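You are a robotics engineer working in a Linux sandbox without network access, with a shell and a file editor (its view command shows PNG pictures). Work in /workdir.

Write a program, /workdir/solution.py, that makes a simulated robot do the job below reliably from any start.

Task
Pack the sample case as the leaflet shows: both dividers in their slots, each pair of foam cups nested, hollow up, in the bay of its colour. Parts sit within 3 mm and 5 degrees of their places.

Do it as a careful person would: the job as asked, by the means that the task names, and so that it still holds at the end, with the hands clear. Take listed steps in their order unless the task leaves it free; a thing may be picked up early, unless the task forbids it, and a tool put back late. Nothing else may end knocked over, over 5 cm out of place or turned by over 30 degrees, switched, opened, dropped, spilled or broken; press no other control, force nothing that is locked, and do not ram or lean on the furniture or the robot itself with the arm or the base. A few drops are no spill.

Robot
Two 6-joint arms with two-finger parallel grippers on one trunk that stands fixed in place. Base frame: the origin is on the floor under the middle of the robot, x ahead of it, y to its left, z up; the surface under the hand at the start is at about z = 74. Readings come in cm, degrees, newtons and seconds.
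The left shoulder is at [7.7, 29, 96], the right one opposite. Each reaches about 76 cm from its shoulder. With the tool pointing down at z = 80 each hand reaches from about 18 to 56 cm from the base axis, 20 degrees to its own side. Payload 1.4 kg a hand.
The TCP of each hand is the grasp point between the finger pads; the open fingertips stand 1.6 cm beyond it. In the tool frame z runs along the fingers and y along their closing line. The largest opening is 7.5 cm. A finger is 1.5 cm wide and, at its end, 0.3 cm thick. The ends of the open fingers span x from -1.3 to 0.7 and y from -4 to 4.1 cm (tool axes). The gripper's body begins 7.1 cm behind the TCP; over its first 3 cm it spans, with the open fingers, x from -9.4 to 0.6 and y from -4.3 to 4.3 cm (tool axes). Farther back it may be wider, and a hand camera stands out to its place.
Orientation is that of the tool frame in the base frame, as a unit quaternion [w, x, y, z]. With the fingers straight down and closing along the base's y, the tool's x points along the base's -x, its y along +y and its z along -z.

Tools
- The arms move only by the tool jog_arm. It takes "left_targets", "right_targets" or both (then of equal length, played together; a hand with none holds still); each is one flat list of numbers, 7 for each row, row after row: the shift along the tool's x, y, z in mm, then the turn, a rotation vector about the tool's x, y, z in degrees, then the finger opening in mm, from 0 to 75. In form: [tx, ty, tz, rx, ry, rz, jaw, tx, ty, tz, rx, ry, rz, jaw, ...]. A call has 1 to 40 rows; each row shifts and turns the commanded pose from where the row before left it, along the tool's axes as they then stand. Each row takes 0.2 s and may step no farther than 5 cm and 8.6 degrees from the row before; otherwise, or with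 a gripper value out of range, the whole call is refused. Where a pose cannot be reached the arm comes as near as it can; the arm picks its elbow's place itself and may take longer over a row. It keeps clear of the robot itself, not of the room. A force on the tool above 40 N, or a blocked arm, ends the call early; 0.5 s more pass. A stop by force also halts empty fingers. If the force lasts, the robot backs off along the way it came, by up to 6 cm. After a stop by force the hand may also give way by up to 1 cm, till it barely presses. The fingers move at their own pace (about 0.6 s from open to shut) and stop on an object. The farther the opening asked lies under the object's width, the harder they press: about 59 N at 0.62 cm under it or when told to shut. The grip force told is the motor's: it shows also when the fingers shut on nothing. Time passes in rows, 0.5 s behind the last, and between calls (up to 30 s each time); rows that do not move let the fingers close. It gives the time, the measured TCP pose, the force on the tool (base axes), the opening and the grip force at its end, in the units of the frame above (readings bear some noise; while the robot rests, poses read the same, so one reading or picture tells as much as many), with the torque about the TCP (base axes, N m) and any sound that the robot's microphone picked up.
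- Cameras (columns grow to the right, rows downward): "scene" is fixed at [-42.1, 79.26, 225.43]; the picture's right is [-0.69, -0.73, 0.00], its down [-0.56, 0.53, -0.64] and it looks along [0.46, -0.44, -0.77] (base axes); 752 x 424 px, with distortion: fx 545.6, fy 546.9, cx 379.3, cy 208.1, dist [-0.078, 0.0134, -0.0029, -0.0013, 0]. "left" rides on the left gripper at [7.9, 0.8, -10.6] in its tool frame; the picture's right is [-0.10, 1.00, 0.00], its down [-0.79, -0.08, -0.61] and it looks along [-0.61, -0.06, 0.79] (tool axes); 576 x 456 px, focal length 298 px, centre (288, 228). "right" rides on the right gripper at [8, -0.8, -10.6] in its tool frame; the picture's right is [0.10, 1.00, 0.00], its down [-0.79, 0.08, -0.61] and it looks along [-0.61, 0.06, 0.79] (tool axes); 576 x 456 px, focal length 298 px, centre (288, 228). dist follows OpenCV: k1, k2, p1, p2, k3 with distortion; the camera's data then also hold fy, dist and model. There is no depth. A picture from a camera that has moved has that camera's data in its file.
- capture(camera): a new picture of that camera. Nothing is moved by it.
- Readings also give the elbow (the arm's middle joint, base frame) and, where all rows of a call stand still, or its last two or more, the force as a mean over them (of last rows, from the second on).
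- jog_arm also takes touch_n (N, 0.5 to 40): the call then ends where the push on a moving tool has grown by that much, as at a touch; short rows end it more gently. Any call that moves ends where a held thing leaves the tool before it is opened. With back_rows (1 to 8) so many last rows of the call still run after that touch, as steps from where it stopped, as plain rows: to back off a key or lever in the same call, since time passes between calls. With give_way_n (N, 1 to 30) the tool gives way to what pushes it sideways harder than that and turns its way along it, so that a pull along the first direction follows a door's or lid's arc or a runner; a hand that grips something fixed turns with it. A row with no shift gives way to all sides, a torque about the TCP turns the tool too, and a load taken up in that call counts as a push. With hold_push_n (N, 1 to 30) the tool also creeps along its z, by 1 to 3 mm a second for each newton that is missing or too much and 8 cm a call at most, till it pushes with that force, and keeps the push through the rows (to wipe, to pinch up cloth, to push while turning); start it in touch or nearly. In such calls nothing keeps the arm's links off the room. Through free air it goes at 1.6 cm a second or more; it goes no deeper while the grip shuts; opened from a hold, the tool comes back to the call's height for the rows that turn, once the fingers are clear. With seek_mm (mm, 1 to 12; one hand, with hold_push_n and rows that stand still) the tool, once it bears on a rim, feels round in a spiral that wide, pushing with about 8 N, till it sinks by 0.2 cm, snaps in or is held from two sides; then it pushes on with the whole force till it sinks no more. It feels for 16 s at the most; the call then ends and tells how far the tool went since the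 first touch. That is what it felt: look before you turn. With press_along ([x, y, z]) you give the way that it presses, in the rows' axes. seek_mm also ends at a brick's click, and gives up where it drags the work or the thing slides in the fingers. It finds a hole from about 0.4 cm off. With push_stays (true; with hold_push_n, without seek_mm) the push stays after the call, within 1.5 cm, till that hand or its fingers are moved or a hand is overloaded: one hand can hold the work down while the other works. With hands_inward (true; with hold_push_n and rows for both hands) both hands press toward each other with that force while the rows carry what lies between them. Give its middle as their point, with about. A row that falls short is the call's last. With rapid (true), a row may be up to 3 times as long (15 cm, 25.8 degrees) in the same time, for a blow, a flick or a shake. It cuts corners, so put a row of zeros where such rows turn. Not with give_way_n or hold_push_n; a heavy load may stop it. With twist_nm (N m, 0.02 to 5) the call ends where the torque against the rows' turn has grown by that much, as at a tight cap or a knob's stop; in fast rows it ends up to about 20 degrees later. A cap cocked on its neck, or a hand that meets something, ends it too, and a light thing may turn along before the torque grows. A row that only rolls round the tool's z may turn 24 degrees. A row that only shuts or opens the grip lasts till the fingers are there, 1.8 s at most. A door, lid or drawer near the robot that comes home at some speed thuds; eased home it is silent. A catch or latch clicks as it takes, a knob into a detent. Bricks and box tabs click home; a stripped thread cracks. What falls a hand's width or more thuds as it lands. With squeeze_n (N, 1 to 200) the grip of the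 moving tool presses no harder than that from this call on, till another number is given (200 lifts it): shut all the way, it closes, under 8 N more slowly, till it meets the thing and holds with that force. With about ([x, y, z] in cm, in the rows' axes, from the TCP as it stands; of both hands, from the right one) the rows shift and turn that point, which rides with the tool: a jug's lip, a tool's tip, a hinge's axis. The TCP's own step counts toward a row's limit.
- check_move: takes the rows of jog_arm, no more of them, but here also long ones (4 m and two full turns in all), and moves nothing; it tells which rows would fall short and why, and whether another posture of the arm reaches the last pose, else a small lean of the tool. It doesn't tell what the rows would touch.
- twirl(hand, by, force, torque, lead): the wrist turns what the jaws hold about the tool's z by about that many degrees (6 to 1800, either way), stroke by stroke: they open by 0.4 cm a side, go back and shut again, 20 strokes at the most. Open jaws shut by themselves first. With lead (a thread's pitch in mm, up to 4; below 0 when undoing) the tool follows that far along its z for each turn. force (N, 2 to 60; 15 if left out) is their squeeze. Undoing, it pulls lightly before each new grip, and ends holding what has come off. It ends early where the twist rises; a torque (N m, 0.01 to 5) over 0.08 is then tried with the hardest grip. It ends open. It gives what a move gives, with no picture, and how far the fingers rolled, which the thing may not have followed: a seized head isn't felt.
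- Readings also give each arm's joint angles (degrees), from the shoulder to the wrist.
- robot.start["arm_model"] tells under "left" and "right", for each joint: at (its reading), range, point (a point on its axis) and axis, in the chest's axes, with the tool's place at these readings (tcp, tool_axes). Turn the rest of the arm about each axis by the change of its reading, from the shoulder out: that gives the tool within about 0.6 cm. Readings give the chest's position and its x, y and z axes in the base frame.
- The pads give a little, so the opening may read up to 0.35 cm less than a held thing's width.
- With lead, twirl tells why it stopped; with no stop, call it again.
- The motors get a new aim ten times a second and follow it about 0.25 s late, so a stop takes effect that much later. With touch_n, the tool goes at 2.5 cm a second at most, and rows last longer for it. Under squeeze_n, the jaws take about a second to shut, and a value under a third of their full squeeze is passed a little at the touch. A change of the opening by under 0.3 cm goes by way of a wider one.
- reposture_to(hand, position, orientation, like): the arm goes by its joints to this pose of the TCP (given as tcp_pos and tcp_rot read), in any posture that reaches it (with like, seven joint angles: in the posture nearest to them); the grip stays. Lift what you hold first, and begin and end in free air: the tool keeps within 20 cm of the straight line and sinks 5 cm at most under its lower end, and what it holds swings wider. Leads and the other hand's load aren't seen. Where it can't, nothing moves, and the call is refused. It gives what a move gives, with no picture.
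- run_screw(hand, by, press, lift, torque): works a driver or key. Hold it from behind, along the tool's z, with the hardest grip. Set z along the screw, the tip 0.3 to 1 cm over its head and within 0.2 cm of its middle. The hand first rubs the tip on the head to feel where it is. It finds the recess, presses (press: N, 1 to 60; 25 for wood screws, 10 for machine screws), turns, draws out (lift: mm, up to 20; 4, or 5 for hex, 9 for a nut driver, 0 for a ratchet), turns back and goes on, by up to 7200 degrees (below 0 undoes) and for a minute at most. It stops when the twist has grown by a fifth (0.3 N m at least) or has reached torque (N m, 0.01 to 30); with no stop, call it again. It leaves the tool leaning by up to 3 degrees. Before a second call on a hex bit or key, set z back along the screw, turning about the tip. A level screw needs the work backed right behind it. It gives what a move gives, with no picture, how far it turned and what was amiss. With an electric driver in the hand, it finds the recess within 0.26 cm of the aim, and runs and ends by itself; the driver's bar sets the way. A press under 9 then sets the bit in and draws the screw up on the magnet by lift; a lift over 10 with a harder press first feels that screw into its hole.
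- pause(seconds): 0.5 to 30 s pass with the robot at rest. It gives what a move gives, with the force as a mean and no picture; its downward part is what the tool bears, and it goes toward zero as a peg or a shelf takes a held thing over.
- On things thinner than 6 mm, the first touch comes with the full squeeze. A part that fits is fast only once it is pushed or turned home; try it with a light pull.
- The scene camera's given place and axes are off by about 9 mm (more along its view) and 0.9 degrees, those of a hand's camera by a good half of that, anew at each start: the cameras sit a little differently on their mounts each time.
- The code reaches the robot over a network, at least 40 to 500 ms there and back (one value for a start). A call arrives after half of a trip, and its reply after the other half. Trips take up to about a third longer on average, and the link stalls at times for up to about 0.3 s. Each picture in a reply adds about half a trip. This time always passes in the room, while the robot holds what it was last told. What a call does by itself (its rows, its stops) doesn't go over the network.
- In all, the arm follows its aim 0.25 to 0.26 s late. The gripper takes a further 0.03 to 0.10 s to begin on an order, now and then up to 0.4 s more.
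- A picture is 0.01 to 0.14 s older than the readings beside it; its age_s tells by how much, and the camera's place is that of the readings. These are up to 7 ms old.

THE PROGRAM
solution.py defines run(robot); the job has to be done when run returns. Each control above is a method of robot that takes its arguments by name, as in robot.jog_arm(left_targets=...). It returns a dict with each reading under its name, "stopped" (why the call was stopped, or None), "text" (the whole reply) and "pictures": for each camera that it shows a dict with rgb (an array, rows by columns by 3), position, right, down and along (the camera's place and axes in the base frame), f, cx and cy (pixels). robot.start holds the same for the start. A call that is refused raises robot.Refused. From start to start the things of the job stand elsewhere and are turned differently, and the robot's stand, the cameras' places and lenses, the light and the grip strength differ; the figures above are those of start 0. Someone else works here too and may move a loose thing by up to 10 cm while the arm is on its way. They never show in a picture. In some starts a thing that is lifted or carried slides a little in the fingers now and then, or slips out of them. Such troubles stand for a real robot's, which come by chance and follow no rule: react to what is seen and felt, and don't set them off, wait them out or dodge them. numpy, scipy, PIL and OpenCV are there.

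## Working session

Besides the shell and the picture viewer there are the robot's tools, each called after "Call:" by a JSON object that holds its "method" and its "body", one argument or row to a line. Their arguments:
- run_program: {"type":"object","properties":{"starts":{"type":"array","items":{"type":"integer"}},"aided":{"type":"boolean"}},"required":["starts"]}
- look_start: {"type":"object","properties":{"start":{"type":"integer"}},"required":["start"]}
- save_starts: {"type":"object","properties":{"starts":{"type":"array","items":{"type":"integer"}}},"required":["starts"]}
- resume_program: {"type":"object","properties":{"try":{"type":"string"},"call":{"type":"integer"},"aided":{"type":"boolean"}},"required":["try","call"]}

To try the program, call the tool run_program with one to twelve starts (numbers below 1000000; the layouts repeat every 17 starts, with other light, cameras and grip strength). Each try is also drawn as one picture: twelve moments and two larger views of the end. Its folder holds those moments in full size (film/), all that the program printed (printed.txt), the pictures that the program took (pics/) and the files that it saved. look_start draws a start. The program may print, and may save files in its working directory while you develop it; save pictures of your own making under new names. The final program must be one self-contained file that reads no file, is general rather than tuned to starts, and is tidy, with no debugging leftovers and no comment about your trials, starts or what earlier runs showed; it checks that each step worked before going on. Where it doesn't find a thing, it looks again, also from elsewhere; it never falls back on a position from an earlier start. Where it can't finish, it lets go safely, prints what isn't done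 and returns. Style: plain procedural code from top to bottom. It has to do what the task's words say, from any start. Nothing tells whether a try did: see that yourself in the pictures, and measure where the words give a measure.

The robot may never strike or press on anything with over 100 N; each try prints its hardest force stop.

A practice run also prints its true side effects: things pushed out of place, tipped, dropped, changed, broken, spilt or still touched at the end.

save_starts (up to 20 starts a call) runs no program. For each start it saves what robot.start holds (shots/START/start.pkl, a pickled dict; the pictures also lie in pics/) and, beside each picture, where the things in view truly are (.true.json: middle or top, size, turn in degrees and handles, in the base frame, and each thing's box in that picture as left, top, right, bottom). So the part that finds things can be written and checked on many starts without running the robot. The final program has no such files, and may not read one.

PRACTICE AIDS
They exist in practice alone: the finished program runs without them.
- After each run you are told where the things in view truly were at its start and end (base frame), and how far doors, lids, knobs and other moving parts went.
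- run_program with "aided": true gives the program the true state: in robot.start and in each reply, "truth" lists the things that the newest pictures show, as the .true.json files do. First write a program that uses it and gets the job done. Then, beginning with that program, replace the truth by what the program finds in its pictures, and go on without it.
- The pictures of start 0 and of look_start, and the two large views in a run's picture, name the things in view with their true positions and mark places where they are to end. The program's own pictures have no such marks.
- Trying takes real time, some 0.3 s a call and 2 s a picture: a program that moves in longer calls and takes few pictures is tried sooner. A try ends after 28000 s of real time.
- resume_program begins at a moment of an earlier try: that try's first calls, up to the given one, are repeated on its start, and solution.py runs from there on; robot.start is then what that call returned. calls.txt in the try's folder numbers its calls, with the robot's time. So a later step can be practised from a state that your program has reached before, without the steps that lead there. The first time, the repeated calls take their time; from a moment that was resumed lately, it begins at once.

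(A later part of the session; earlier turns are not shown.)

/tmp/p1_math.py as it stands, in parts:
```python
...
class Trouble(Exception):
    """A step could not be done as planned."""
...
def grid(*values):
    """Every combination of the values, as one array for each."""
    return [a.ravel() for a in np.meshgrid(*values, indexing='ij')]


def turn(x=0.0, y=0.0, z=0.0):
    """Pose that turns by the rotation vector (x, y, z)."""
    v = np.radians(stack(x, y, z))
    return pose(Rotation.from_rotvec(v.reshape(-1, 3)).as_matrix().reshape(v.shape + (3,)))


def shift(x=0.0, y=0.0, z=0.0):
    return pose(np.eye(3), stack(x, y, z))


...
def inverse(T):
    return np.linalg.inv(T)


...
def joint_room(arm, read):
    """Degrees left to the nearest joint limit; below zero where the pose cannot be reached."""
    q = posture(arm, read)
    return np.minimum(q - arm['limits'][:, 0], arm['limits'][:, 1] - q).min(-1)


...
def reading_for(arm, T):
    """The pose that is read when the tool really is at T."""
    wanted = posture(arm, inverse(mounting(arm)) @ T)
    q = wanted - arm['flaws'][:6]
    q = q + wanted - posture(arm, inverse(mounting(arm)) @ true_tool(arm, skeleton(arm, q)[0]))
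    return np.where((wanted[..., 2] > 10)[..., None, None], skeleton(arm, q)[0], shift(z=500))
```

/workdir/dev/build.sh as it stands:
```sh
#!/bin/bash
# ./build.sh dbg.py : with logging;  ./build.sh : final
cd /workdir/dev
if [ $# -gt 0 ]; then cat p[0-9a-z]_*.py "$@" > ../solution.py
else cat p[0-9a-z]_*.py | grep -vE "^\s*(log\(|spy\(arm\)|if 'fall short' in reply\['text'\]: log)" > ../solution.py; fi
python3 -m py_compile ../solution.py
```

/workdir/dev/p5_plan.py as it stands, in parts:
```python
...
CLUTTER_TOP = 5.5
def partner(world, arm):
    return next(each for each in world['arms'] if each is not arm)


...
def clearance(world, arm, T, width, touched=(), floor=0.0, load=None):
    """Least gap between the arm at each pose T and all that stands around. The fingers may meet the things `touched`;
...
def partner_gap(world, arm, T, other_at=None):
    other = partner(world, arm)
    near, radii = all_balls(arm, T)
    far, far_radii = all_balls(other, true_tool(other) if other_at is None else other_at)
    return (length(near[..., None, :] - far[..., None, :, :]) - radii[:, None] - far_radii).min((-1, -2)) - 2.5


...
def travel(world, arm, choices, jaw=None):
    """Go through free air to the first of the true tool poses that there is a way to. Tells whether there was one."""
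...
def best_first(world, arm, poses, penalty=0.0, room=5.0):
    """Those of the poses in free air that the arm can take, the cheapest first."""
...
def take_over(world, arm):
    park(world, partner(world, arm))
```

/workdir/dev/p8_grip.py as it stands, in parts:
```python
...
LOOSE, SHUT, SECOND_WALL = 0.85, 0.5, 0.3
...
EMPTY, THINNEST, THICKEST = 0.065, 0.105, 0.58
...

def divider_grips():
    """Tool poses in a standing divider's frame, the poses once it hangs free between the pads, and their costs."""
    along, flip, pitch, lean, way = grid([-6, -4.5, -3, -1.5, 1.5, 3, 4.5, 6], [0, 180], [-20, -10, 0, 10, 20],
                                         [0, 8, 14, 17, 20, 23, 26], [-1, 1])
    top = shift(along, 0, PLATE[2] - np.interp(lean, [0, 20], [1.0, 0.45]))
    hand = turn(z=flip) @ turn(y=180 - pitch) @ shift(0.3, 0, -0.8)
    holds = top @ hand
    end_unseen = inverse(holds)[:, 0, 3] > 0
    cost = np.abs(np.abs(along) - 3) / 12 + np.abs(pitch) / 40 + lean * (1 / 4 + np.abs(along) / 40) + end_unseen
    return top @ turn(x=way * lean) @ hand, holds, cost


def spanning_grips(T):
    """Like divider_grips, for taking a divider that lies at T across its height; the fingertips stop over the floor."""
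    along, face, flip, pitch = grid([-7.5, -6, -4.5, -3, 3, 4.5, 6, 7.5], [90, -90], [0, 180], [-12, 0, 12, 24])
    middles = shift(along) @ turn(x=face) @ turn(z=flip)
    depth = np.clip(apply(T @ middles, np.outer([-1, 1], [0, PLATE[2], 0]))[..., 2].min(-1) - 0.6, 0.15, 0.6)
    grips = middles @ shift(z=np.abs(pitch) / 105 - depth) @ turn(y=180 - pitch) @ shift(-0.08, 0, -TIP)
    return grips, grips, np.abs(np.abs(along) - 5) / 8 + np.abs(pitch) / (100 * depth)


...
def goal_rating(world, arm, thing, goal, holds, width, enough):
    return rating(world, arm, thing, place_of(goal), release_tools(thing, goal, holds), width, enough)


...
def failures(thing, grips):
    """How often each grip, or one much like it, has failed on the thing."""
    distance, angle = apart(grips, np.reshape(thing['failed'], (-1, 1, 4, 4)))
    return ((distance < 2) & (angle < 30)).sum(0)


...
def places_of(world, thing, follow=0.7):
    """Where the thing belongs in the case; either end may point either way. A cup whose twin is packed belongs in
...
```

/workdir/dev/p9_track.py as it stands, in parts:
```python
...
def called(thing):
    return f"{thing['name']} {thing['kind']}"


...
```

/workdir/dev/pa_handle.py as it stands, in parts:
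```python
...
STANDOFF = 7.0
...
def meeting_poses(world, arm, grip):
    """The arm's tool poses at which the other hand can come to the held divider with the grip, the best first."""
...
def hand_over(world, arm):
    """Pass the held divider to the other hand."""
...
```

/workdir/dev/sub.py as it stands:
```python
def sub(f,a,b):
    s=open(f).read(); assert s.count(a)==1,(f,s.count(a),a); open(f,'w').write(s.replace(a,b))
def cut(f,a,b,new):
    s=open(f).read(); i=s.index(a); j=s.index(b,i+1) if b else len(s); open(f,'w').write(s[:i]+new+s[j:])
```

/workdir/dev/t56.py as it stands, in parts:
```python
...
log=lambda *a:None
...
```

```bash
cd /workdir/dev; cat pa_handle.py pb_main.py
```

```text
# ---------------------------------------------------------------- handling

SQUEEZE = 15
# How far a hand stands back from a divider that the other one holds.
STANDOFF = 7.0


def sight_resting(world, arm, thing):
    """Look at a thing that the hand is about to take, and make sure that it is about where it was thought to be."""
    view, before = look(world, arm), place_of(thing)
    plays = {'cup': [([0.6, 0.6, 0.3], [3, 3, 4])], 'divider': [([0.3, 0.4, 0.1], [lean, 0.3, 1]) for lean in (0.3, 4)]}
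    for play in plays[thing['kind']]:
        weight = hinged(before, before, *play)
        fit = max((fit_thing(world, [view], before, weight, thing, reaches) for reaches in (NARROW, BROAD)), key=merit)
        if fit['good']:
            break
    log('   resting', thing['name'], offset(fit['pose'], before), fit['count'], fit['share'], fit['good'])
    if not fit['good']:
        mistrust(world, thing)
        raise Trouble(f'the {called(thing)} is not where it was')
    put(thing, fit['pose'], thing['carrier'])
    distance, angle = apart(fit['pose'], before)
    if distance > 1.0 or angle > 9:
        raise Trouble(f'the {called(thing)} has shifted')


def feel_held(arm, least=EMPTY):
    """Tell by the jaws' width whether the hand still holds its thing, and note its loss."""
    if arm['thing'] is not None and arm['width'] < least:
        lose(arm['thing'])
        arm['thing'] = None
        set_jaw(arm, 10 * LOOSE)
    return arm['thing'] is not None


def sight_held(world, arm, views):
    """Measure how the thing sits in the fingers. Its own hand's camera sees a pinched divider only edge on."""
    thing, pads = arm['thing'], true_tool(arm) @ shift(0, 0, 1.1)
    edge_on = thing['kind'] == 'divider' and len(views) == 1 and arm['loose'] == LOOSE
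    if edge_on:
        play, slips = ([0.3, 0.15, 0.02], [0.2, 0.2, 1.5]), np.zeros((1, 6))
    elif thing['kind'] == 'divider':
        play = ([0.5, 0.15, 0.3], [2, 5, 2.5])
        slips = stack(*grid([0, 0.7, -0.7], [0], [0, 0.5], [0], [0, 5, -5, 11, -11, 18, -18, 27, -27], [0]))
    else:
        play = ([0.5, 0.2, 0.3], [4, 5, 4])
        slips = stack(*grid([0], [0], [0], [0, 12, -12], [0, 11, -11, 24, -24, 40, -40], [0, 12, -12]))
    fits, reaches = [], BROAD if thing['kind'] == 'cup' else NARROW
    for slip in slips[np.argsort(length(slips * [12, 12, 12, 1, 1, 1]))]:
        T = pads @ nudged(np.eye(4), slip) @ inverse(pads) @ place_of(thing)
        fits.append(fit_thing(world, views, T, hinged(T, pads, *play), thing, reaches))
        if max(fit['good'] * fit['share'] for fit in fits) > 0.82 - 0.01 * len(fits):
            break
    fit = max(fits, key=merit)
    log('   held', thing['name'], hinged(fit['pose'], pads, 1, 1) @ offset(fit['pose'], place_of(thing)), fit['count'], fit['share'], fit['good'], len(fits), 'width', arm['width'])
    if not feel_held(arm, EMPTY if fit['good'] else THINNEST):
        raise Trouble(f'the {called(thing)} is not in the fingers')
    if fit['good']:
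        put(thing, fit['pose'], arm)
    elif not edge_on:
        raise Trouble(f'the {called(thing)} cannot be made out in the fingers')


def grasp(world, move):
    """Shut the fingers on the thing with the planned grip. Gives the tool's pose there."""
    arm, thing, grip = move['arm'], move['thing'], move['grip']
    log('move', called(thing), arm['hand'], move['cost'], move['width'])
    thing['failed'].append(grip)
    if is_held(thing):
        ready = place_of(thing) @ grip @ shift(z=-STANDOFF)
    else:
        ready = backed(place_of(thing) @ grip)
        take_over(world, arm)
    if not travel(world, arm, ready, jaw=10 * move['width']):
        raise Trouble(f'there is no free way to the {called(thing)}')
    for back in (2, 0):
        sight_resting(world, arm, thing)
        tool = place_of(thing) @ grip @ shift(z=-back)
        firmly(slide(arm, tool, 0.8))
        settle(arm, tool, 0.12 if back else 0.05, 3)
    if apart(true_tool(arm), tool)[0] > 0.25:
        raise Trouble(f'the fingers do not get to the {called(thing)}')
    start = place_of(thing)
    set_jaw(arm, 0, squeeze_n=SQUEEZE)
    log('   at grip', offset(true_tool(arm), tool), arm['width'])
    if apart(eased(thing, start, tool), tool)[0] > 0.1:
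        tool = eased(thing, start, tool)
        firmly(slide(arm, tool, 0.6))
        settle(arm, tool, 0.1, 3, 2)
        log('   eased', offset(true_tool(arm), tool), arm['width'])
    if not move['least'] < arm['width'] < THICKEST + move['loose'] - LOOSE:
        set_jaw(arm, 10 * move['width'])
        mistrust(world, thing)
        raise Trouble(f'the fingers did not shut on the {called(thing)} as they should')
    thing.update(carrier=arm, pose=inverse(move['hold']), packed=None, origin=start)
    arm.update(thing=thing, loose=move['loose'])
    return tool


def lift_clear(world, arm, tool):
    """Raise the held thing from the tool's pose into free air."""
    for lift in way_up(world, arm['thing'], tool @ arm['thing']['pose']):
        firmly(slide(arm, lift @ tool, 1.0))
        settle(arm, lift @ tool, 0.35, 5, 2)
    jog(arm, rest=2)


def pick_up(world, move):
    """Take the thing and lift it clear."""
    arm, thing = move['arm'], move['thing']
    for cup in nested_with(world, thing, place_of(thing)):
        cup['packed'] = None
    lift_clear(world, arm, grasp(world, move))
    sight_held(world, arm, [look(world, arm)])


def meeting_poses(world, arm, grip):
    """The arm's tool poses at which the other hand can come to the held divider with the grip, the best first."""
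    other = partner(world, arm)
    x, y, z, yaw, roll = grid([32, 39, 46], [-12, 0, 12], [20, 26], np.arange(0, 360, 20), np.arange(-90, 91, 15))
    plates = shift(x, y, z) @ turn(z=yaw) @ turn(x=roll)
    giving, taking = plates @ inverse(arm['thing']['pose']), plates @ grip
    room = np.min([joint_room(each, reading_for(each, tools @ shift(z=-back)))
                   for each, tools in ((arm, giving), (other, taking)) for back in (0, STANDOFF)], axis=0)
    some, waiting = room > 8, taking @ shift(z=-STANDOFF)
    if some.any():
        some[some] = np.minimum(partner_gap(world, arm, giving[some], waiting[some]),
                                clearance(world, other, waiting[some], 3, [arm['thing']], CLUTTER_TOP) - 1) > 0.3
    log('   meeting', (room > 8).sum(), some.sum(), room[some].max(initial=0))
    return best_first(world, arm, giving[some], -np.minimum(room[some], 30) / 12) if some.any() else giving[some]


def offer(world, arm):
    """Hold the divider out to the other hand. Gives the move by which that can take it with a grip for its place."""
    thing, other = arm['thing'], partner(world, arm)
    grips, holds, cost = divider_grips()
    without = dict(world, things=[t for t in world['things'] if t is not thing])
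    cost += np.min([goal_rating(without, other, thing, goal, holds, LOOSE, 0) for goal in places_of(world, thing)], 0)
    cost += 2 * failures(thing, grips)
    cost[np.abs(grips[:, 0, 3] - inverse(thing['pose'])[0, 3]) < 7] = np.inf
    take_over(world, arm)
    for k in np.argsort(cost)[:min(np.isfinite(cost).sum(), 12)]:
        if travel(world, arm, meeting_poses(world, arm, grips[k])):
            return dict(cost=cost[k], thing=thing, arm=other, grip=grips[k], hold=holds[k],
                        width=2.5, loose=LOOSE, least=THINNEST)
    raise Trouble(f'the {called(thing)} cannot be passed to the other hand')


def hand_over(world, arm):
    """Pass the held divider to the other hand."""
    move = offer(world, arm)
    sight_held(world, arm, [look(world, arm)])
    try:
        grasp(world, move)
    except Trouble:
        if apart(true_tool(move['arm']), place_of(move['thing']) @ move['grip'])[0] < STANDOFF - 1:
            slide(move['arm'], place_of(move['thing']) @ move['grip'] @ shift(z=-STANDOFF))
        raise
    arm['thing'] = None
    set_jaw(arm, 10 * (arm['loose'] + 1))
    firmly(slide(arm, true_tool(arm) @ shift(z=-STANDOFF)))


def tool_for(arm, goal, lift=np.eye(4)):
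    """The tool pose that holds the thing ready to be let go at the goal, shifted by lift."""
    return lift @ release_tools(arm['thing'], goal, inverse(arm['thing']['pose']))


def post_watcher(world, arm, goal):
    """Bring the other hand's camera to where it sees the face of the divider that the arm is about to insert."""
    other, T = partner(world, arm), place_of(goal)
    distance, slant, yaw, twist = grid([26, 30, 34, 38], [40, 48, 56, 64], np.arange(-180, 180, 10), [0, 20, -20])
    poses = viewpoints(other, T[:3, 3] + 3 * UP, distance, slant, yaw, twist)
    askew = np.abs(wrap(yaw - heading(T) - 90, 90))
    eyes = (poses @ other['seat'])[:, :3, 3]
    targets = apply(T, [[-11, 0, 4], [0, 0, 4], [11, 0, 4]])
    sights = targets + np.linspace(0.15, 1, 8)[:, None, None] * (eyes[:, None, None] - targets)
    balls, radii = arm_balls(arm, true_tool(arm))
    hidden = ((length(sights[..., None, :] - balls) - radii).min((1, 3)) < 1).sum(1)
    penalty = (askew / 35) ** 2 + distance / 12 + np.abs(slant - 56) / 25 + 2 * hidden
    clear = joint_room(other, reading_for(other, poses)) > 5
    clear[clear] = partner_gap(world, other, poses[clear], tool_for(arm, goal)) > 1.5
    if not travel(world, other, best_first(world, other, poses[clear], penalty[clear]), jaw=0):
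        raise Trouble('the other hand finds no place to watch from')


def sight_work(world, arm, goal, watched=False):
    """Measure the case and the held thing anew, if `watched` with the other hand's camera as well."""
    views = [look(world, arm)]
    if goal['carrier'] is not None:
        case = sight_case(world, views[0])
        if case is None:
            raise Trouble('the case is not where it was')
        world['case']['pose'] = case
    if watched:
        views.append(tied_to_case(world, look(world, partner(world, arm))))
        if views[1] is None:
            raise Trouble('the other hand does not see the case')
    sight_held(world, arm, views)


def steer(world, arm, goal, height, within, tries):
    """Bring the held thing to a height over its goal, and correct it by the pictures. Tells how far off it stays."""
    thing = arm['thing']
    divider = thing['kind'] == 'divider'
    for _ in range(tries):
        if not np.isfinite(held_rating(world, arm, goal, -0.2)):
            raise Trouble(f'the {called(thing)} has turned too far in the fingers')
        tool = tool_for(arm, goal, shift(z=height))
        firmly(slide(arm, tool, 0.8))
        settle(arm, tool, 0.5 * within, 11 if divider else 5, 8 if tries > 1 else 1)
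        sight_work(world, arm, goal, divider)
        wanted = tool_for(arm, goal, shift(z=height)) @ thing['pose']
        skin = SKIN[thing['kind']]
        miss = length((apply(place_of(thing), skin) - apply(wanted, skin)) * [1, 1, 0.6]).max()
        log('   at', height, 'miss', miss, offset(place_of(thing), wanted), 'tool', offset(true_tool(arm), tool))
        if miss < within:
            break
    return miss


def let_go(arm):
    """Open the fingers a little, if they hold something, and draw them out along themselves."""
    thing = arm['thing']
    if thing is not None:
        put(thing, place_of(thing))
        set_jaw(arm, 10 * arm['loose'])
        spy(arm)
        arm['thing'] = None
    tool = true_tool(arm)
    if tool[2, 3] + TIP * tool[2, 2] < CLUTTER_TOP + 0.6:
        slide(arm, tool @ shift(z=-1.6), 0.5)
        slide(arm, backed(tool))
        jog(arm, rest=1)


def release(world, arm, goal):
    """Let the held thing go at the goal, and see how a cup sits there."""
    thing = arm['thing']
    let_go(arm)
    thing.update(pose=goal['pose'], carrier=goal['carrier'])
    if goal['carrier'] is not None and thing['kind'] == 'cup':
        view = look(world, arm)
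        case = sight_case(world, view)
        if case is not None:
            world['case']['pose'] = case
            if inspect(world, view, thing) and not thing['packed']:
                thing['packed'] = None


def lower_cup(world, arm, goal):
    for height, within, tries in ((0.7, 0.2, 2), (0, 0.1, 5)):
        within = within if goal['carrier'] else 0.3
        if steer(world, arm, goal, height, within, tries) > 3 * within:
            raise Trouble(f"the {called(arm['thing'])} does not get down to its place")
    log('   release', offset(true_tool(arm), tool_for(arm, goal)), 'lift', (tool_for(arm, goal) @ arm['thing']['pose'])[2, 3] - place_of(goal)[2, 3], 'gap', clearance(world, arm, true_tool(arm), arm['loose'], [t for t in world['things'] if t['name'] == arm['thing']['name']]), 'az', unit((true_tool(arm) - place_of(goal))[:2, 3]))


def carry(world, arm, goal):
    """Take the held thing through free air to above the goal. Tells whether there is a way there and on down."""
    take_over(world, arm)
    return (travel(world, arm, tool_for(arm, goal, way_up(world, arm['thing'], place_of(goal))[-1]))
            and robot_agrees(arm, reading_for(arm, straight(true_tool(arm), tool_for(arm, goal)))))


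def set_down(world, arm, goal):
    """Lower the held thing to the goal under the cameras' watch and let it go."""
    thing = arm['thing']
    high = way_up(world, thing, place_of(goal))[-1]
    sight_work(world, arm, goal)
    if thing['kind'] == 'divider':
        post_watcher(world, arm, goal)
        sight_work(world, arm, goal, True)
        for height, within, tries in ((4.85, 0.1, 6), (3.8, 0.25, 1), (1.8, 0.3, 1), (0, 0.2, 2)):
            if steer(world, arm, goal, height, within, tries) > 2 * within:
                raise Trouble(f'the {called(thing)} does not go into its slots')
    else:
        steer(world, arm, goal, high[2, 3] - 1, 0.4, 2)
        lower_cup(world, arm, goal)
    release(world, arm, goal)
    if goal['carrier'] is not None:
        thing['failed'].pop()


def reseat(world, move, goal):
    """Shift a cup, or a nested pair, to the goal without taking it out of its bay."""
    arm = move['arm']
    tool = grasp(world, move)
    try:
        firmly(slide(arm, shift(z=0.5) @ tool, 0.5))
        sight_work(world, arm, goal)
        lower_cup(world, arm, goal)
        release(world, arm, goal)
    finally:
        let_go(arm)


# ---------------------------------------------------------------- the job

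def due(world):
    """The things that can serve for the first step of the leaflet that is not done."""
    for divider in world['things'][:2]:
        if not divider['packed']:
            return [divider]
    for count, bay in itertools.product((2, 1), range(len(BAYS))):
        waiting = [t for t in world['things'] if t.get('bay') == bay and not t['packed']]
        if len(waiting) == count:
            return waiting
    return []


def topmost_stray(world):
    """The highest thing that lies in the case without being packed, or None."""
    strays = [t for t in world['things']
              if not t['packed'] and t['pose'] is not None and not is_held(t) and over_case(world, place_of(t))]
    return max(strays, key=lambda thing: (not covered(world, thing), place_of(thing)[2, 3]), default=None)


def best_take(world, things):
    """The move that picks up one of the things with a grip for its place or, failing that, with one after which it can
    be taken anew; or None."""
    kind = things[0]['kind']
    toppled = kind == 'divider' and tilt_of(place_of(things[0])) > 20
    for opening, goals in itertools.product(() if toppled else OPENINGS[kind], (places_of, free_spots)):
        moves = [best_move(world, thing, goals(world, thing), opening) for thing in things]
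        if any(moves):
            return min(filter(None, moves), key=lambda move: move['cost'])
    return lifting_move(world, things[0]) if kind == 'divider' else None


def take(world, things):
    move = best_take(world, things)
    if move is None:
        raise Trouble(f'there is no grip for a {called(things[0])}')
    pick_up(world, move)


def put_right(world, thing):
    """Reseat a cup that stands near its place, or a pair that is well nested. Anything else has to come out."""
    thing['retries'] += 1
    goal, pair = nearest_place(world, thing), bool(nested_with(world, thing, place_of(thing)))
    distance, angle = apart(place_of(thing), place_of(goal))
    near = distance < 1.2 and angle < (3.7 if pair else 15) and pair == bool(goal['layer'])
    if thing['kind'] == 'cup' and near and thing['retries'] % 4:
        if pair:
            miss = apply(thing['pose'], 3.2 * UP) - BAYS[thing['bay']]
            goal.update(pose=shift(*-miss[:2]) @ thing['pose'], layer=0)
        for opening in OPENINGS['cup'][1:]:
            move = best_move(world, thing, [goal], opening, pair)
            if move:
                reseat(world, move, goal)
                return
    take(world, [thing])
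    if any(t['pose'] is None for t in world['things']):
        review(world)


def deliver(world, arm):
    """Bring the held thing to its place. A cup is set down on the board instead if it is not its turn, if something
    has to come out of the case first, or if the grip does not allow its place; a divider then changes hands."""
    thing = arm['thing']
    ready = thing['kind'] == 'divider' or topmost_stray(world) is None and any(t is thing for t in due(world))
    for enough, goals in itertools.product((-0.08, -0.18), (places_of(world, thing) * ready, free_spots(world, thing))):
        costs = np.array([held_rating(world, arm, goal, enough) for goal in goals])
        for k in np.flatnonzero(np.isfinite(costs)):
            costs[k] += onward_cost(world, thing, goals[k]) if goals[k]['carrier'] is None else 0
        log('   deliver', np.array(costs))
        for k in np.argsort(costs)[:np.isfinite(costs).sum()]:
            if carry(world, arm, goals[k]):
                set_down(world, arm, goals[k])
                return
    if thing['kind'] == 'cup':
        raise Trouble(f'the {called(thing)} cannot be set down as it is held')
    hand_over(world, arm)


def next_step(world):
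    """Do the most pressing thing. Tells whether there was any."""
    holder = next((arm for arm in world['arms'] if arm['thing'] is not None), None)
    stray, wanted = topmost_stray(world), due(world)
    lost = [thing for thing in world['things'] if thing['pose'] is None and thing['last'] is not None]
    found = [thing for thing in wanted if thing['pose'] is not None]
    if stray is not None and stray['packed'] is None:
        inspect_closely(world, stray)
    elif lost:
        survey(world, lost)
        for thing in lost:
            thing['last'] = None
    elif holder is not None:
        deliver(world, holder)
    elif stray is not None:
        put_right(world, stray)
    elif found:
        take(world, found)
    elif wanted:
        survey(world, wanted, any)
        if all(thing['pose'] is None for thing in wanted):
            raise Trouble(f'a {called(wanted[0])} is not to be seen')
    return bool(wanted)


def get_clear(world):
    """Bring both hands up into free air, with what they still hold."""
    for arm in world['arms']:
        jog(arm, rest=2)
        if not feel_held(arm):
            let_go(arm)
        elif place_of(arm['thing'])[2, 3] < CLUTTER_TOP + HEADROOM[arm['thing']['kind']]:
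            lift_clear(world, arm, true_tool(arm))


def pack(world):
    """Work through the steps, taking stock after any trouble, until a last review finds everything in place."""
    troubles, shaken = [], False
    for _ in range(160):
        try:
            if shaken:
                get_clear(world)
                review(world)
                shaken = False
            if not next_step(world):
                review(world)
                if not due(world):
                    return
        except (Trouble, world['arms'][0]['robot'].Refused) as trouble:
            print(f'Trouble: {trouble}')
            log('TROUBLE', trouble)
            troubles, shaken = troubles + [str(trouble)], True
            if troubles.count(str(trouble)) > 5 or len(troubles) > 25:
                raise
    raise Trouble('the parts do not come to sit in their places')


def put_back(world, arm):
    """Lower what the hand holds where it was taken from, or else where it is, until it nearly touches, and let go."""
    thing = arm['thing']
    travel(world, arm, way_up(world, thing, thing['origin'])[-1] @ thing['origin'] @ inverse(thing['pose']))
    skin = apply(place_of(thing), SKIN[thing['kind']])
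    drop = max(distance_to(skin, *solids(world, [thing])).min() - 0.2, 0)
    slide(arm, shift(z=-drop) @ true_tool(arm), 0.5, touch_n=20)
    let_go(arm)


def give_up(world):
    """Leave the hands empty and clear, as far as that can be done."""
    for arm in world['arms']:
        try:
            if feel_held(arm):
                put_back(world, arm)
            let_go(arm)
        except (Trouble, arm['robot'].Refused) as trouble:
            print(f'Trouble: {trouble}')
            set_jaw(arm, 20 * LOOSE)


def run(robot):
    world = make_world(robot)
    things = make_things()
    try:
        learn_arms(world)
        measure_platform(world)
        world['things'] = things
        survey(world, things)
        pack(world)
        print('The case is packed.')
    except (Trouble, robot.Refused) as trouble:
        give_up(world)
        print(f'Stopped: {trouble}. Not packed:', ', '.join(called(thing) for thing in things if not thing['packed']))
```

```bash
cd /workdir/dev; cat t95.py; cat dbg.py drop.py; cat sub.py; cp ../tmp/solution_024.py ../solution.py
```

```text
# offline: grips and meeting poses for the fallen dividers
from lib import *
import lib, re
for r in sorted(glob.glob('../runs/027_*')+glob.glob('../runs/031_*')):
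    L=open(r+'/log.txt').read().split('\n'); i=[k for k,l in enumerate(L) if l.startswith('DROPPED')][0]
    name=L[i].split()[1]
    ns=[int(re.match(r'\[view (\d+)\]',l)[1]) for l in L[i:] if l.startswith('[view')][:6]
    f='../tmp/fallen_%s.pkl'%r[8:]
    if not glob.glob(f):
        got=[]
        for n in ns:
            W,a,v,d=saved(r[8:],n)
            if 'look_at' not in d['who']: break
            D=[t for t in W['things'] if t['name']==name][0]; D['pose']=None
            if [t for t in d['truth'] if 'divider' in t['name'] and t['tilt']>20]==[]: continue
            g=sum([divider_guesses(W,v,D,m)[:1] for m in (shift(z=2.2),shift(z=.6)@turn(x=90),shift(z=5)@turn(x=90))],[])
            if g: got.append(((divider_colour(v,D)>0).sum(),n,v,g,W,D,d))
        W=None
        if got:
            got.sort(key=lambda x:-x[0]); s,n,v,g,W,D,d=got[0]
            put(D,tumbled_divider(W,[tied_to_case(W,x[2]) or x[2] for x in got[:3]],D,g))
        pickle.dump(W,open(f,'wb'))
    W=pickle.load(open(f,'rb'))
    if W is None: continue
    D=[t for t in W['things'] if t['name']==name][0]
    print('==',r[8:],name,D['pose'][:3,3],round(tilt_of(D['pose'])),W['case']['pose'][:2,3])
    t=time.time(); m=best_take(W,[D])
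    if m is None: continue
    print('  ',m['arm']['hand'],m['width'],m['grip'][:3,3],round(time.time()-t,1))
    a=m['arm']; o=partner(W,a); T=place_of(D); tool=way_up(W,D,T)[-1]@T@m['grip']
    a.update(read=reading_for(a,tool),thing=D,loose=m['loose'],width=m['loose']-.6); D.update(carrier=a,pose=inverse(m['hold']))
    o['read']=reading_for(o,tool_at(22,o['side']*44,22,o['side']*20,10)); o['parked']=o['read']
    print('   direct',[held_rating(W,a,g,-.18) for g in places_of(W,D)])
    lib.robot_agrees=lambda *a:True
    def jog(arm,path=(),*a,**k): arm['read']=path[-1]; print('   jog',arm['hand'],len(path),posture(arm,path[-1]))
    lib.jog=jog
    t=time.time()
    try:
        m=offer(W,a); print('   offer',m['cost'],m['grip'][:3,3],place_of(D)[:3,3],round(tilt_of(place_of(D))),round(time.time()-t,1))
        print('   way',travel(W,o,place_of(D)@m['grip']@shift(z=-STANDOFF)))
    except Trouble as e: print('   ',e)


import pickle as _pk, time as _time
np.set_printoptions(precision=2, suppress=True, linewidth=200)
_LOG = open('log.txt', 'w')
_VIEWS = []
def log(*a):
    print(*[round(x, 2) if isinstance(x, float) else x for x in a], file=_LOG, flush=True)
def _snap(world):
    import copy
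    w = dict(world, arms=[{k: v for k, v in a.items()} for a in world['arms']])
    robots = [a['robot'] for a in world['arms']]
    for a in world['arms']: a['robot'] = None
    w = copy.deepcopy(world)
    for a, r in zip(world['arms'], robots): a['robot'] = r
    return w
_N = [0]
def look(world, arm):
    import inspect as _insp
    reply = arm['robot'].capture(camera=arm['hand'])
    picture = reply['pictures'][arm['hand']]
    who = '<'.join(f.function for f in _insp.stack()[1:4])
    _pk.dump(dict(world=_snap(world), hand=arm['hand'], picture=picture, who=who, truth=reply.get('truth')), open('view%03d.pkl' % _N[0], 'wb'))
    log('[view %d]' % _N[0], arm['hand'], who)
    world['truth'] = reply.get('truth')
    _N[0] += 1
    return make_view(world, arm, picture)
_JOGS = []
_jog = jog
def jog(arm, path=(), jaw=None, rest=0, **options):
    before = arm['read']
    out = _jog(arm, path, jaw, rest, **options)
    aim = path[-1] if len(path) else before
    _JOGS.append((_N[0], arm['hand'], len(path), rest, posture(arm, before), posture(arm, aim), posture(arm, arm['read']), before, aim, arm['read']))
    if len(_JOGS) % 50 == 0:
        _pk.dump(_JOGS, open('jogs.pkl', 'wb'))
    return out
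def spy(arm):
    reply = arm['robot'].capture(camera=arm['hand'])
    _pk.dump(reply.get('truth'), open('spy%03d.pkl' % _N[0], 'wb'))


# practice only: let a divider fall once, somewhere on its way
_DROP = dict(done=False, gone=0.0)
_play = play
def play(arm, poses, **options):
    thing = arm['thing']
    if 'at' not in _DROP:
        rng = np.random.default_rng(int(arm['robot'].start['pictures']['scene']['rgb'].sum()))
        _DROP.update(at=rng.uniform(6, 28), name=['blue', 'yellow'][rng.integers(2)])
    if _DROP['done'] or thing is None or thing['name'] != _DROP['name']:
        return _play(arm, poses, **options)
    gone = _DROP['gone'] + np.cumsum(apart(poses[1:], poses[:-1])[0])
    if gone[-1] < _DROP['at']:
        _DROP['gone'] = gone[-1]
        return _play(arm, poses, **options)
    k = int(np.argmax(gone >= _DROP['at'])) + 1
    rows = rows_for(arm, np.concatenate([poses[:k + 1], poses[[k] * 7]]))
    rows[k - 1:k + 2, 6] = 7
    reply = arm['robot'].jog_arm(**{arm['hand'] + '_targets': rows[-40:].ravel().tolist()})
    arm.update(read=read_pose(reply, arm['hand']), width=reply[arm['hand'] + '_gripper_width'])
    _DROP['done'] = True
    log('DROPPED', thing['name'], _DROP['at'], place_of(thing)[:3, 3], heading(place_of(thing)))
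    return 'the held thing left the tool'
def sub(f,a,b):
    s=open(f).read(); assert s.count(a)==1,(f,s.count(a),a); open(f,'w').write(s.replace(a,b))
def cut(f,a,b,new):
    s=open(f).read(); i=s.index(a); j=s.index(b,i+1) if b else len(s); open(f,'w').write(s[:i]+new+s[j:])
```

```bash
cd /workdir/dev; cat > /tmp/ed.py <<'EOF'
from sub import *
cut('pa_handle.py','def meeting_poses(','def hand_over(','''def meeting_poses(world, arm, tools, grip):
    """Those of the arm's tool poses at which the other hand can come to the held divider with the grip, best first."""
    other, taking = partner(world, arm), tools @ arm['thing']['pose'] @ grip
    waiting = taking @ shift(z=-STANDOFF)
    room = np.min([joint_room(each, reading_for(each, T)) for each, T in
                   ((arm, tools), (other, taking), (other, waiting))], axis=0)
    some = np.argsort(-room)[:min((room > 8).sum(), 300)]
    if len(some):
        gap = np.minimum(partner_gap(world, arm, tools[some], waiting[some]),
                         clearance(world, other, waiting[some], 3, [arm['thing']], CLUTTER_TOP) - 1)
        some = some[gap > 0.3]
    log('   meeting', grip[0, 3], (room > 8).sum(), len(some), room[some].max(initial=0))
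    return best_first(world, arm, tools[some], -np.minimum(room[some], 30) / 12) if len(some) else tools[some]


def offer(world, arm):
    """Hold the divider out to the other hand. Gives the move by which that can take it with a grip for its place."""
    thing, other = arm['thing'], partner(world, arm)
    x, y, z, yaw, roll, pitch = grid([26, 32, 38, 44], [-18, -9, 0, 9, 18], [17, 23, 29], np.arange(0, 360, 20),
                                     np.arange(-180, 180, 20), [-25, 0, 25])
    tools = shift(x, y, z) @ turn(z=yaw) @ turn(y=pitch) @ turn(x=roll) @ inverse(thing['pose'])
    for back in (0, STANDOFF):
        tools = tools[joint_room(arm, reading_for(arm, tools @ shift(z=-back))) > 8]
    grips, holds, cost = divider_grips([0])
    without = dict(world, things=[t for t in world['things'] if t is not thing])
    cost += np.min([goal_rating(without, other, thing, goal, holds, LOOSE, 0) for goal in places_of(world, thing)], 0)
    cost += 2 * failures(thing, grips)
    cost[np.abs(grips[:, 0, 3] - inverse(thing['pose'])[0, 3]) < 7] = np.inf
    take_over(world, arm)
    for k in np.argsort(cost)[:np.isfinite(cost).sum()]:
        if travel(world, arm, meeting_poses(world, arm, tools, grips[k])):
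            return dict(cost=cost[k], thing=thing, arm=other, grip=grips[k], hold=holds[k],
                        width=2.5, loose=LOOSE, least=THINNEST)
    raise Trouble(f'the {called(thing)} cannot be passed to the other hand')


''')
sub('p8_grip.py','''def divider_grips():
    """Tool poses in a standing divider's frame, the poses once it hangs free between the pads, and their costs."""
    along, flip, pitch, lean, way = grid([-6, -4.5, -3, -1.5, 1.5, 3, 4.5, 6], [0, 180], [-20, -10, 0, 10, 20],
                                         [0, 8, 14, 17, 20, 23, 26], [-1, 1])
''','''def divider_grips(leans=(0, -8, 8, -14, 14, -17, 17, -20, 20, -23, 23, -26, 26)):
    """Tool poses in a standing divider's frame, the poses once it hangs free between the pads, and their costs."""
    along, flip, pitch, lean = grid([-6, -4.5, -3, -1.5, 1.5, 3, 4.5, 6], [0, 180], [-20, -10, 0, 10, 20], leans)
    lean, way = np.abs(lean), np.sign(lean)
''')
sub('p8_grip.py','grid([-7.5, -6, -4.5, -3, 3, 4.5, 6, 7.5], [90, -90]','grid([-8.5, -7, -5.5, -4, 4, 5.5, 7, 8.5], [90, -90]')
sub('p8_grip.py','np.abs(np.abs(along) - 5) / 8 +','np.abs(np.abs(along) - 5.5) / 3 +')
EOF
PYTHONPATH=. python3 /tmp/ed.py; time python3 t95.py 2>&1 | cut -c1-170
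```

```text
== 027_start132 yellow [39.96  9.51  3.39] 88 [45.25  5.66]
   lifting [inf inf 0.2 inf inf 0.4]
   left 5.4 [5.75 1.08 0.  ] 0.7
   direct [np.float64(inf), np.float64(inf)]
   meeting -3.56 182 181 29.25
   jog left 13 [-60.06  -4.22 122.78  15.68  25.46 -87.04]
   offer 0.5269930741468181 [-3.56  0.    1.85] [32.  0. 17.] 46 1.0
   jog right 17 [15.09 16.98 90.35 70.34 58.94 45.93]
   way True
== 027_start133 yellow [22.55  5.08  1.47] 125 [36.26  5.58]
   lifting [inf inf inf inf inf inf]
== 027_start134 blue [35.61  3.1   3.08] 89 [40.16  5.24]
   lifting [ inf  inf 0.    inf  inf 0.22]
   left 5.4 [-5.58  0.98  0.  ] 0.7
   direct [np.float64(inf), np.float64(inf)]
   meeting 6.43 10 10 23.36
   jog left 30 [  7.97  20.18  93.9   75.54 -23.95  89.56]
   offer 0.5 [ 6.43 -0.    1.94] [38. 18. 17.] 81 0.8
   jog right 29 [ 80.28  29.3  100.87 -15.15 -61.82  87.79]
   way True
== 027_start139 yellow [42.1  14.02  4.11] 106 [51.06 10.65]
   lifting [ inf 2.51 1.3   inf 6.45  inf]
   left 5.4 [-3.43  1.1   0.  ] 0.8
   direct [np.float64(inf), np.float64(inf)]
    the yellow divider cannot be passed to the other hand
== 027_start140 yellow [25.3   5.07 -0.13] 103 [46.86  5.21]
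   lifting [ inf  inf 1.61  inf  inf  inf]
   left 5.4 [ 5.42 -1.43  0.  ] 0.2
   direct [np.float64(inf), np.float64(inf)]
   meeting -3.56 50 50 28.39
   jog left 10 [-21.75   4.29 108.36  73.36 -37.56 -46.27]
   offer 0.5887024346595274 [-3.56  0.    1.85] [26.  9. 17.] 63 0.5
   jog right 28 [ 89.8   -7.56 120.55  22.43 -41.47  67.44]
   way True
== 027_start141 yellow [21.93 10.76  1.72] 52 [37.5   5.55]
   lifting [inf inf inf inf inf inf]
== 027_start143 blue [34.42  5.97  0.65] 82 [40.68  5.83]
   lifting [ inf  inf 3.23  inf  inf  inf]
   left 5.4 [6.07 1.55 0.  ] 0.2
   direct [np.float64(inf), np.float64(inf)]
   meeting -4.93 83 83 25.6
   jog left 11 [-65.03 -17.62 128.95  25.55  16.82 -81.12]
   offer 0.4620156491995031 [-4.93  0.    1.94] [26.  0. 17.] 46 0.5
   jog right 17 [21.27  8.95 96.67 75.57 52.37 51.02]
   way True
== 031_start134 yellow [38.77  6.98  5.03] 90 [40.27  5.31]
   lifting [inf inf 0.  inf inf 0.2]
   left 5.4 [5.42 0.98 0.  ] 0.4
   direct [np.float64(inf), np.float64(inf)]
   meeting -3.43 161 161 28.9
   jog left 21 [-75.62   0.39 121.2   26.78  48.8  -67.26]
   offer 0.2838965446172352 [-3.43  0.    1.94] [26.  0. 17.] 46 0.7
   jog right 17 [23.17  9.37 94.06 72.86 52.84 44.1 ]
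   way True
== 031_start135 yellow [46.21  1.74  5.03] 90 [45.5  0.7]
   lifting [ inf  inf 0.16  inf  inf 0.2 ]
   left 5.4 [5.42 0.98 0.  ] 0.3
   direct [np.float64(inf), np.float64(inf)]
   meeting -4.93 124 124 25.72
   jog left 18 [-76.38   0.42 120.64  27.31  46.88 -68.95]
   offer 0.40787838965725054 [-4.93  0.    1.94] [26.  0. 17.] 46 0.6
   jog right 17 [20.85  9.22 96.49 76.05 52.71 47.52]
   way True
== 031_start138 blue [34.29 10.6   0.61] 90 [40.01 10.55]
   lifting [inf inf 0.  inf inf 0.2]
   left 5.4 [5.42 1.43 0.  ] 0.3
   direct [np.float64(inf), np.float64(inf)]
   meeting -3.56 236 235 27.92
   jog left 10 [-45.55   3.3  106.22  38.82  -4.15 -92.39]
   offer 0.5 [-3.56  0.    1.85] [32.  0. 17.] 60 0.6
   jog right 15 [13.14 22.6  86.55 74.9  62.43 17.77]
   way True
== 031_start140 yellow [43.34  7.01  5.13] 91 [46.77  5.15]
   lifting [ inf  inf 0.11  inf  inf  inf]
   left 5.4 [5.42 0.98 0.  ] 0.3
   direct [np.float64(inf), np.float64(inf)]
   meeting -3.56 250 250 30.2
   jog left 17 [-63.01   5.14 119.1   19.98  41.24 -83.91]
   offer 0.554440152506013 [-3.56  0.    1.85] [32. -0. 17.] 46 0.7
   jog right 17 [16.62 14.36 93.49 68.21 58.06 41.15]
   way True
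== 031_start141 blue [24.01  5.59  2.85] 40 [37.5   5.51]
   lifting [inf inf inf inf inf inf]
== 031_start142 yellow [38.07 -0.47  5.04] 90 [39.95  0.37]
   lifting [inf inf  0. inf inf  0.]
   left 5.4 [-5.42  0.98  0.  ] 0.4
   direct [np.float64(inf), np.float64(inf)]
   meeting 3.43 128 128 38.57
   jog left 21 [-38.39  19.    89.66  70.73 -38.37 -48.29]
   offer 0.25 [ 3.43 -0.    1.94] [26.  0. 17.] 63 0.8
   jog right 24 [ 93.01   5.48 107.18  61.18 -56.72  26.41]
   way True
== 031_start143 blue [27.24  5.74  2.79] 40 [40.73  5.89]
   lifting [inf inf inf inf inf inf]
real	0m18.145s
user	0m17.706s
sys	0m0.588s
```

```bash
cd /workdir/dev; cat > /tmp/ed.py <<'EOF'
from sub import *
sub('pa_handle.py','''    cost += np.min([goal_rating(without, other, thing, goal, holds, LOOSE, 0) for goal in places_of(world, thing)], 0)
    cost += 2 * failures(thing, grips)
''','''    onward = [goal_rating(without, other, thing, goal, holds, LOOSE, 0) for goal in places_of(world, thing)]
    cost += np.min(onward, axis=0, initial=8) + 2 * failures(thing, grips)
''')
sub('pa_handle.py','''"""Hold the divider out to the other hand. Gives the move by which that can take it with a grip for its place."""''','''"""Hold the divider out to the other hand. Gives the move by which that takes it, best with a grip for its place."""''')
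EOF
PYTHONPATH=. python3 /tmp/ed.py; python3 t95.py 2>&1 | cut -c1-170 | grep -A8 027_start139
cat > onlydiv.py <<'EOF'


# practice only: stop after the dividers
def due(world):
    for divider in world['things'][:2]:
        if not divider['packed']:
            return [divider]
    return []
EOF
./build.sh dbg.py drop.py onlydiv.py
```

```text
== 027_start139 yellow [42.1  14.02  4.11] 106 [51.06 10.65]
   lifting [ inf 2.51 1.3   inf 6.45  inf]
   left 5.4 [-3.43  1.1   0.  ] 0.7
   direct [np.float64(inf), np.float64(inf)]
   meeting 6.3 4 4 12.03
   jog left 20 [-71.05  49.38  90.17 -29.98  57.43 -97.92]
   offer 8.25 [ 6.3 -0.   2. ] [38. -9. 17.] 25 0.5
   jog right 16 [  20.17   16.35   69.37   88.15   24.29 -100.79]
   way True
```

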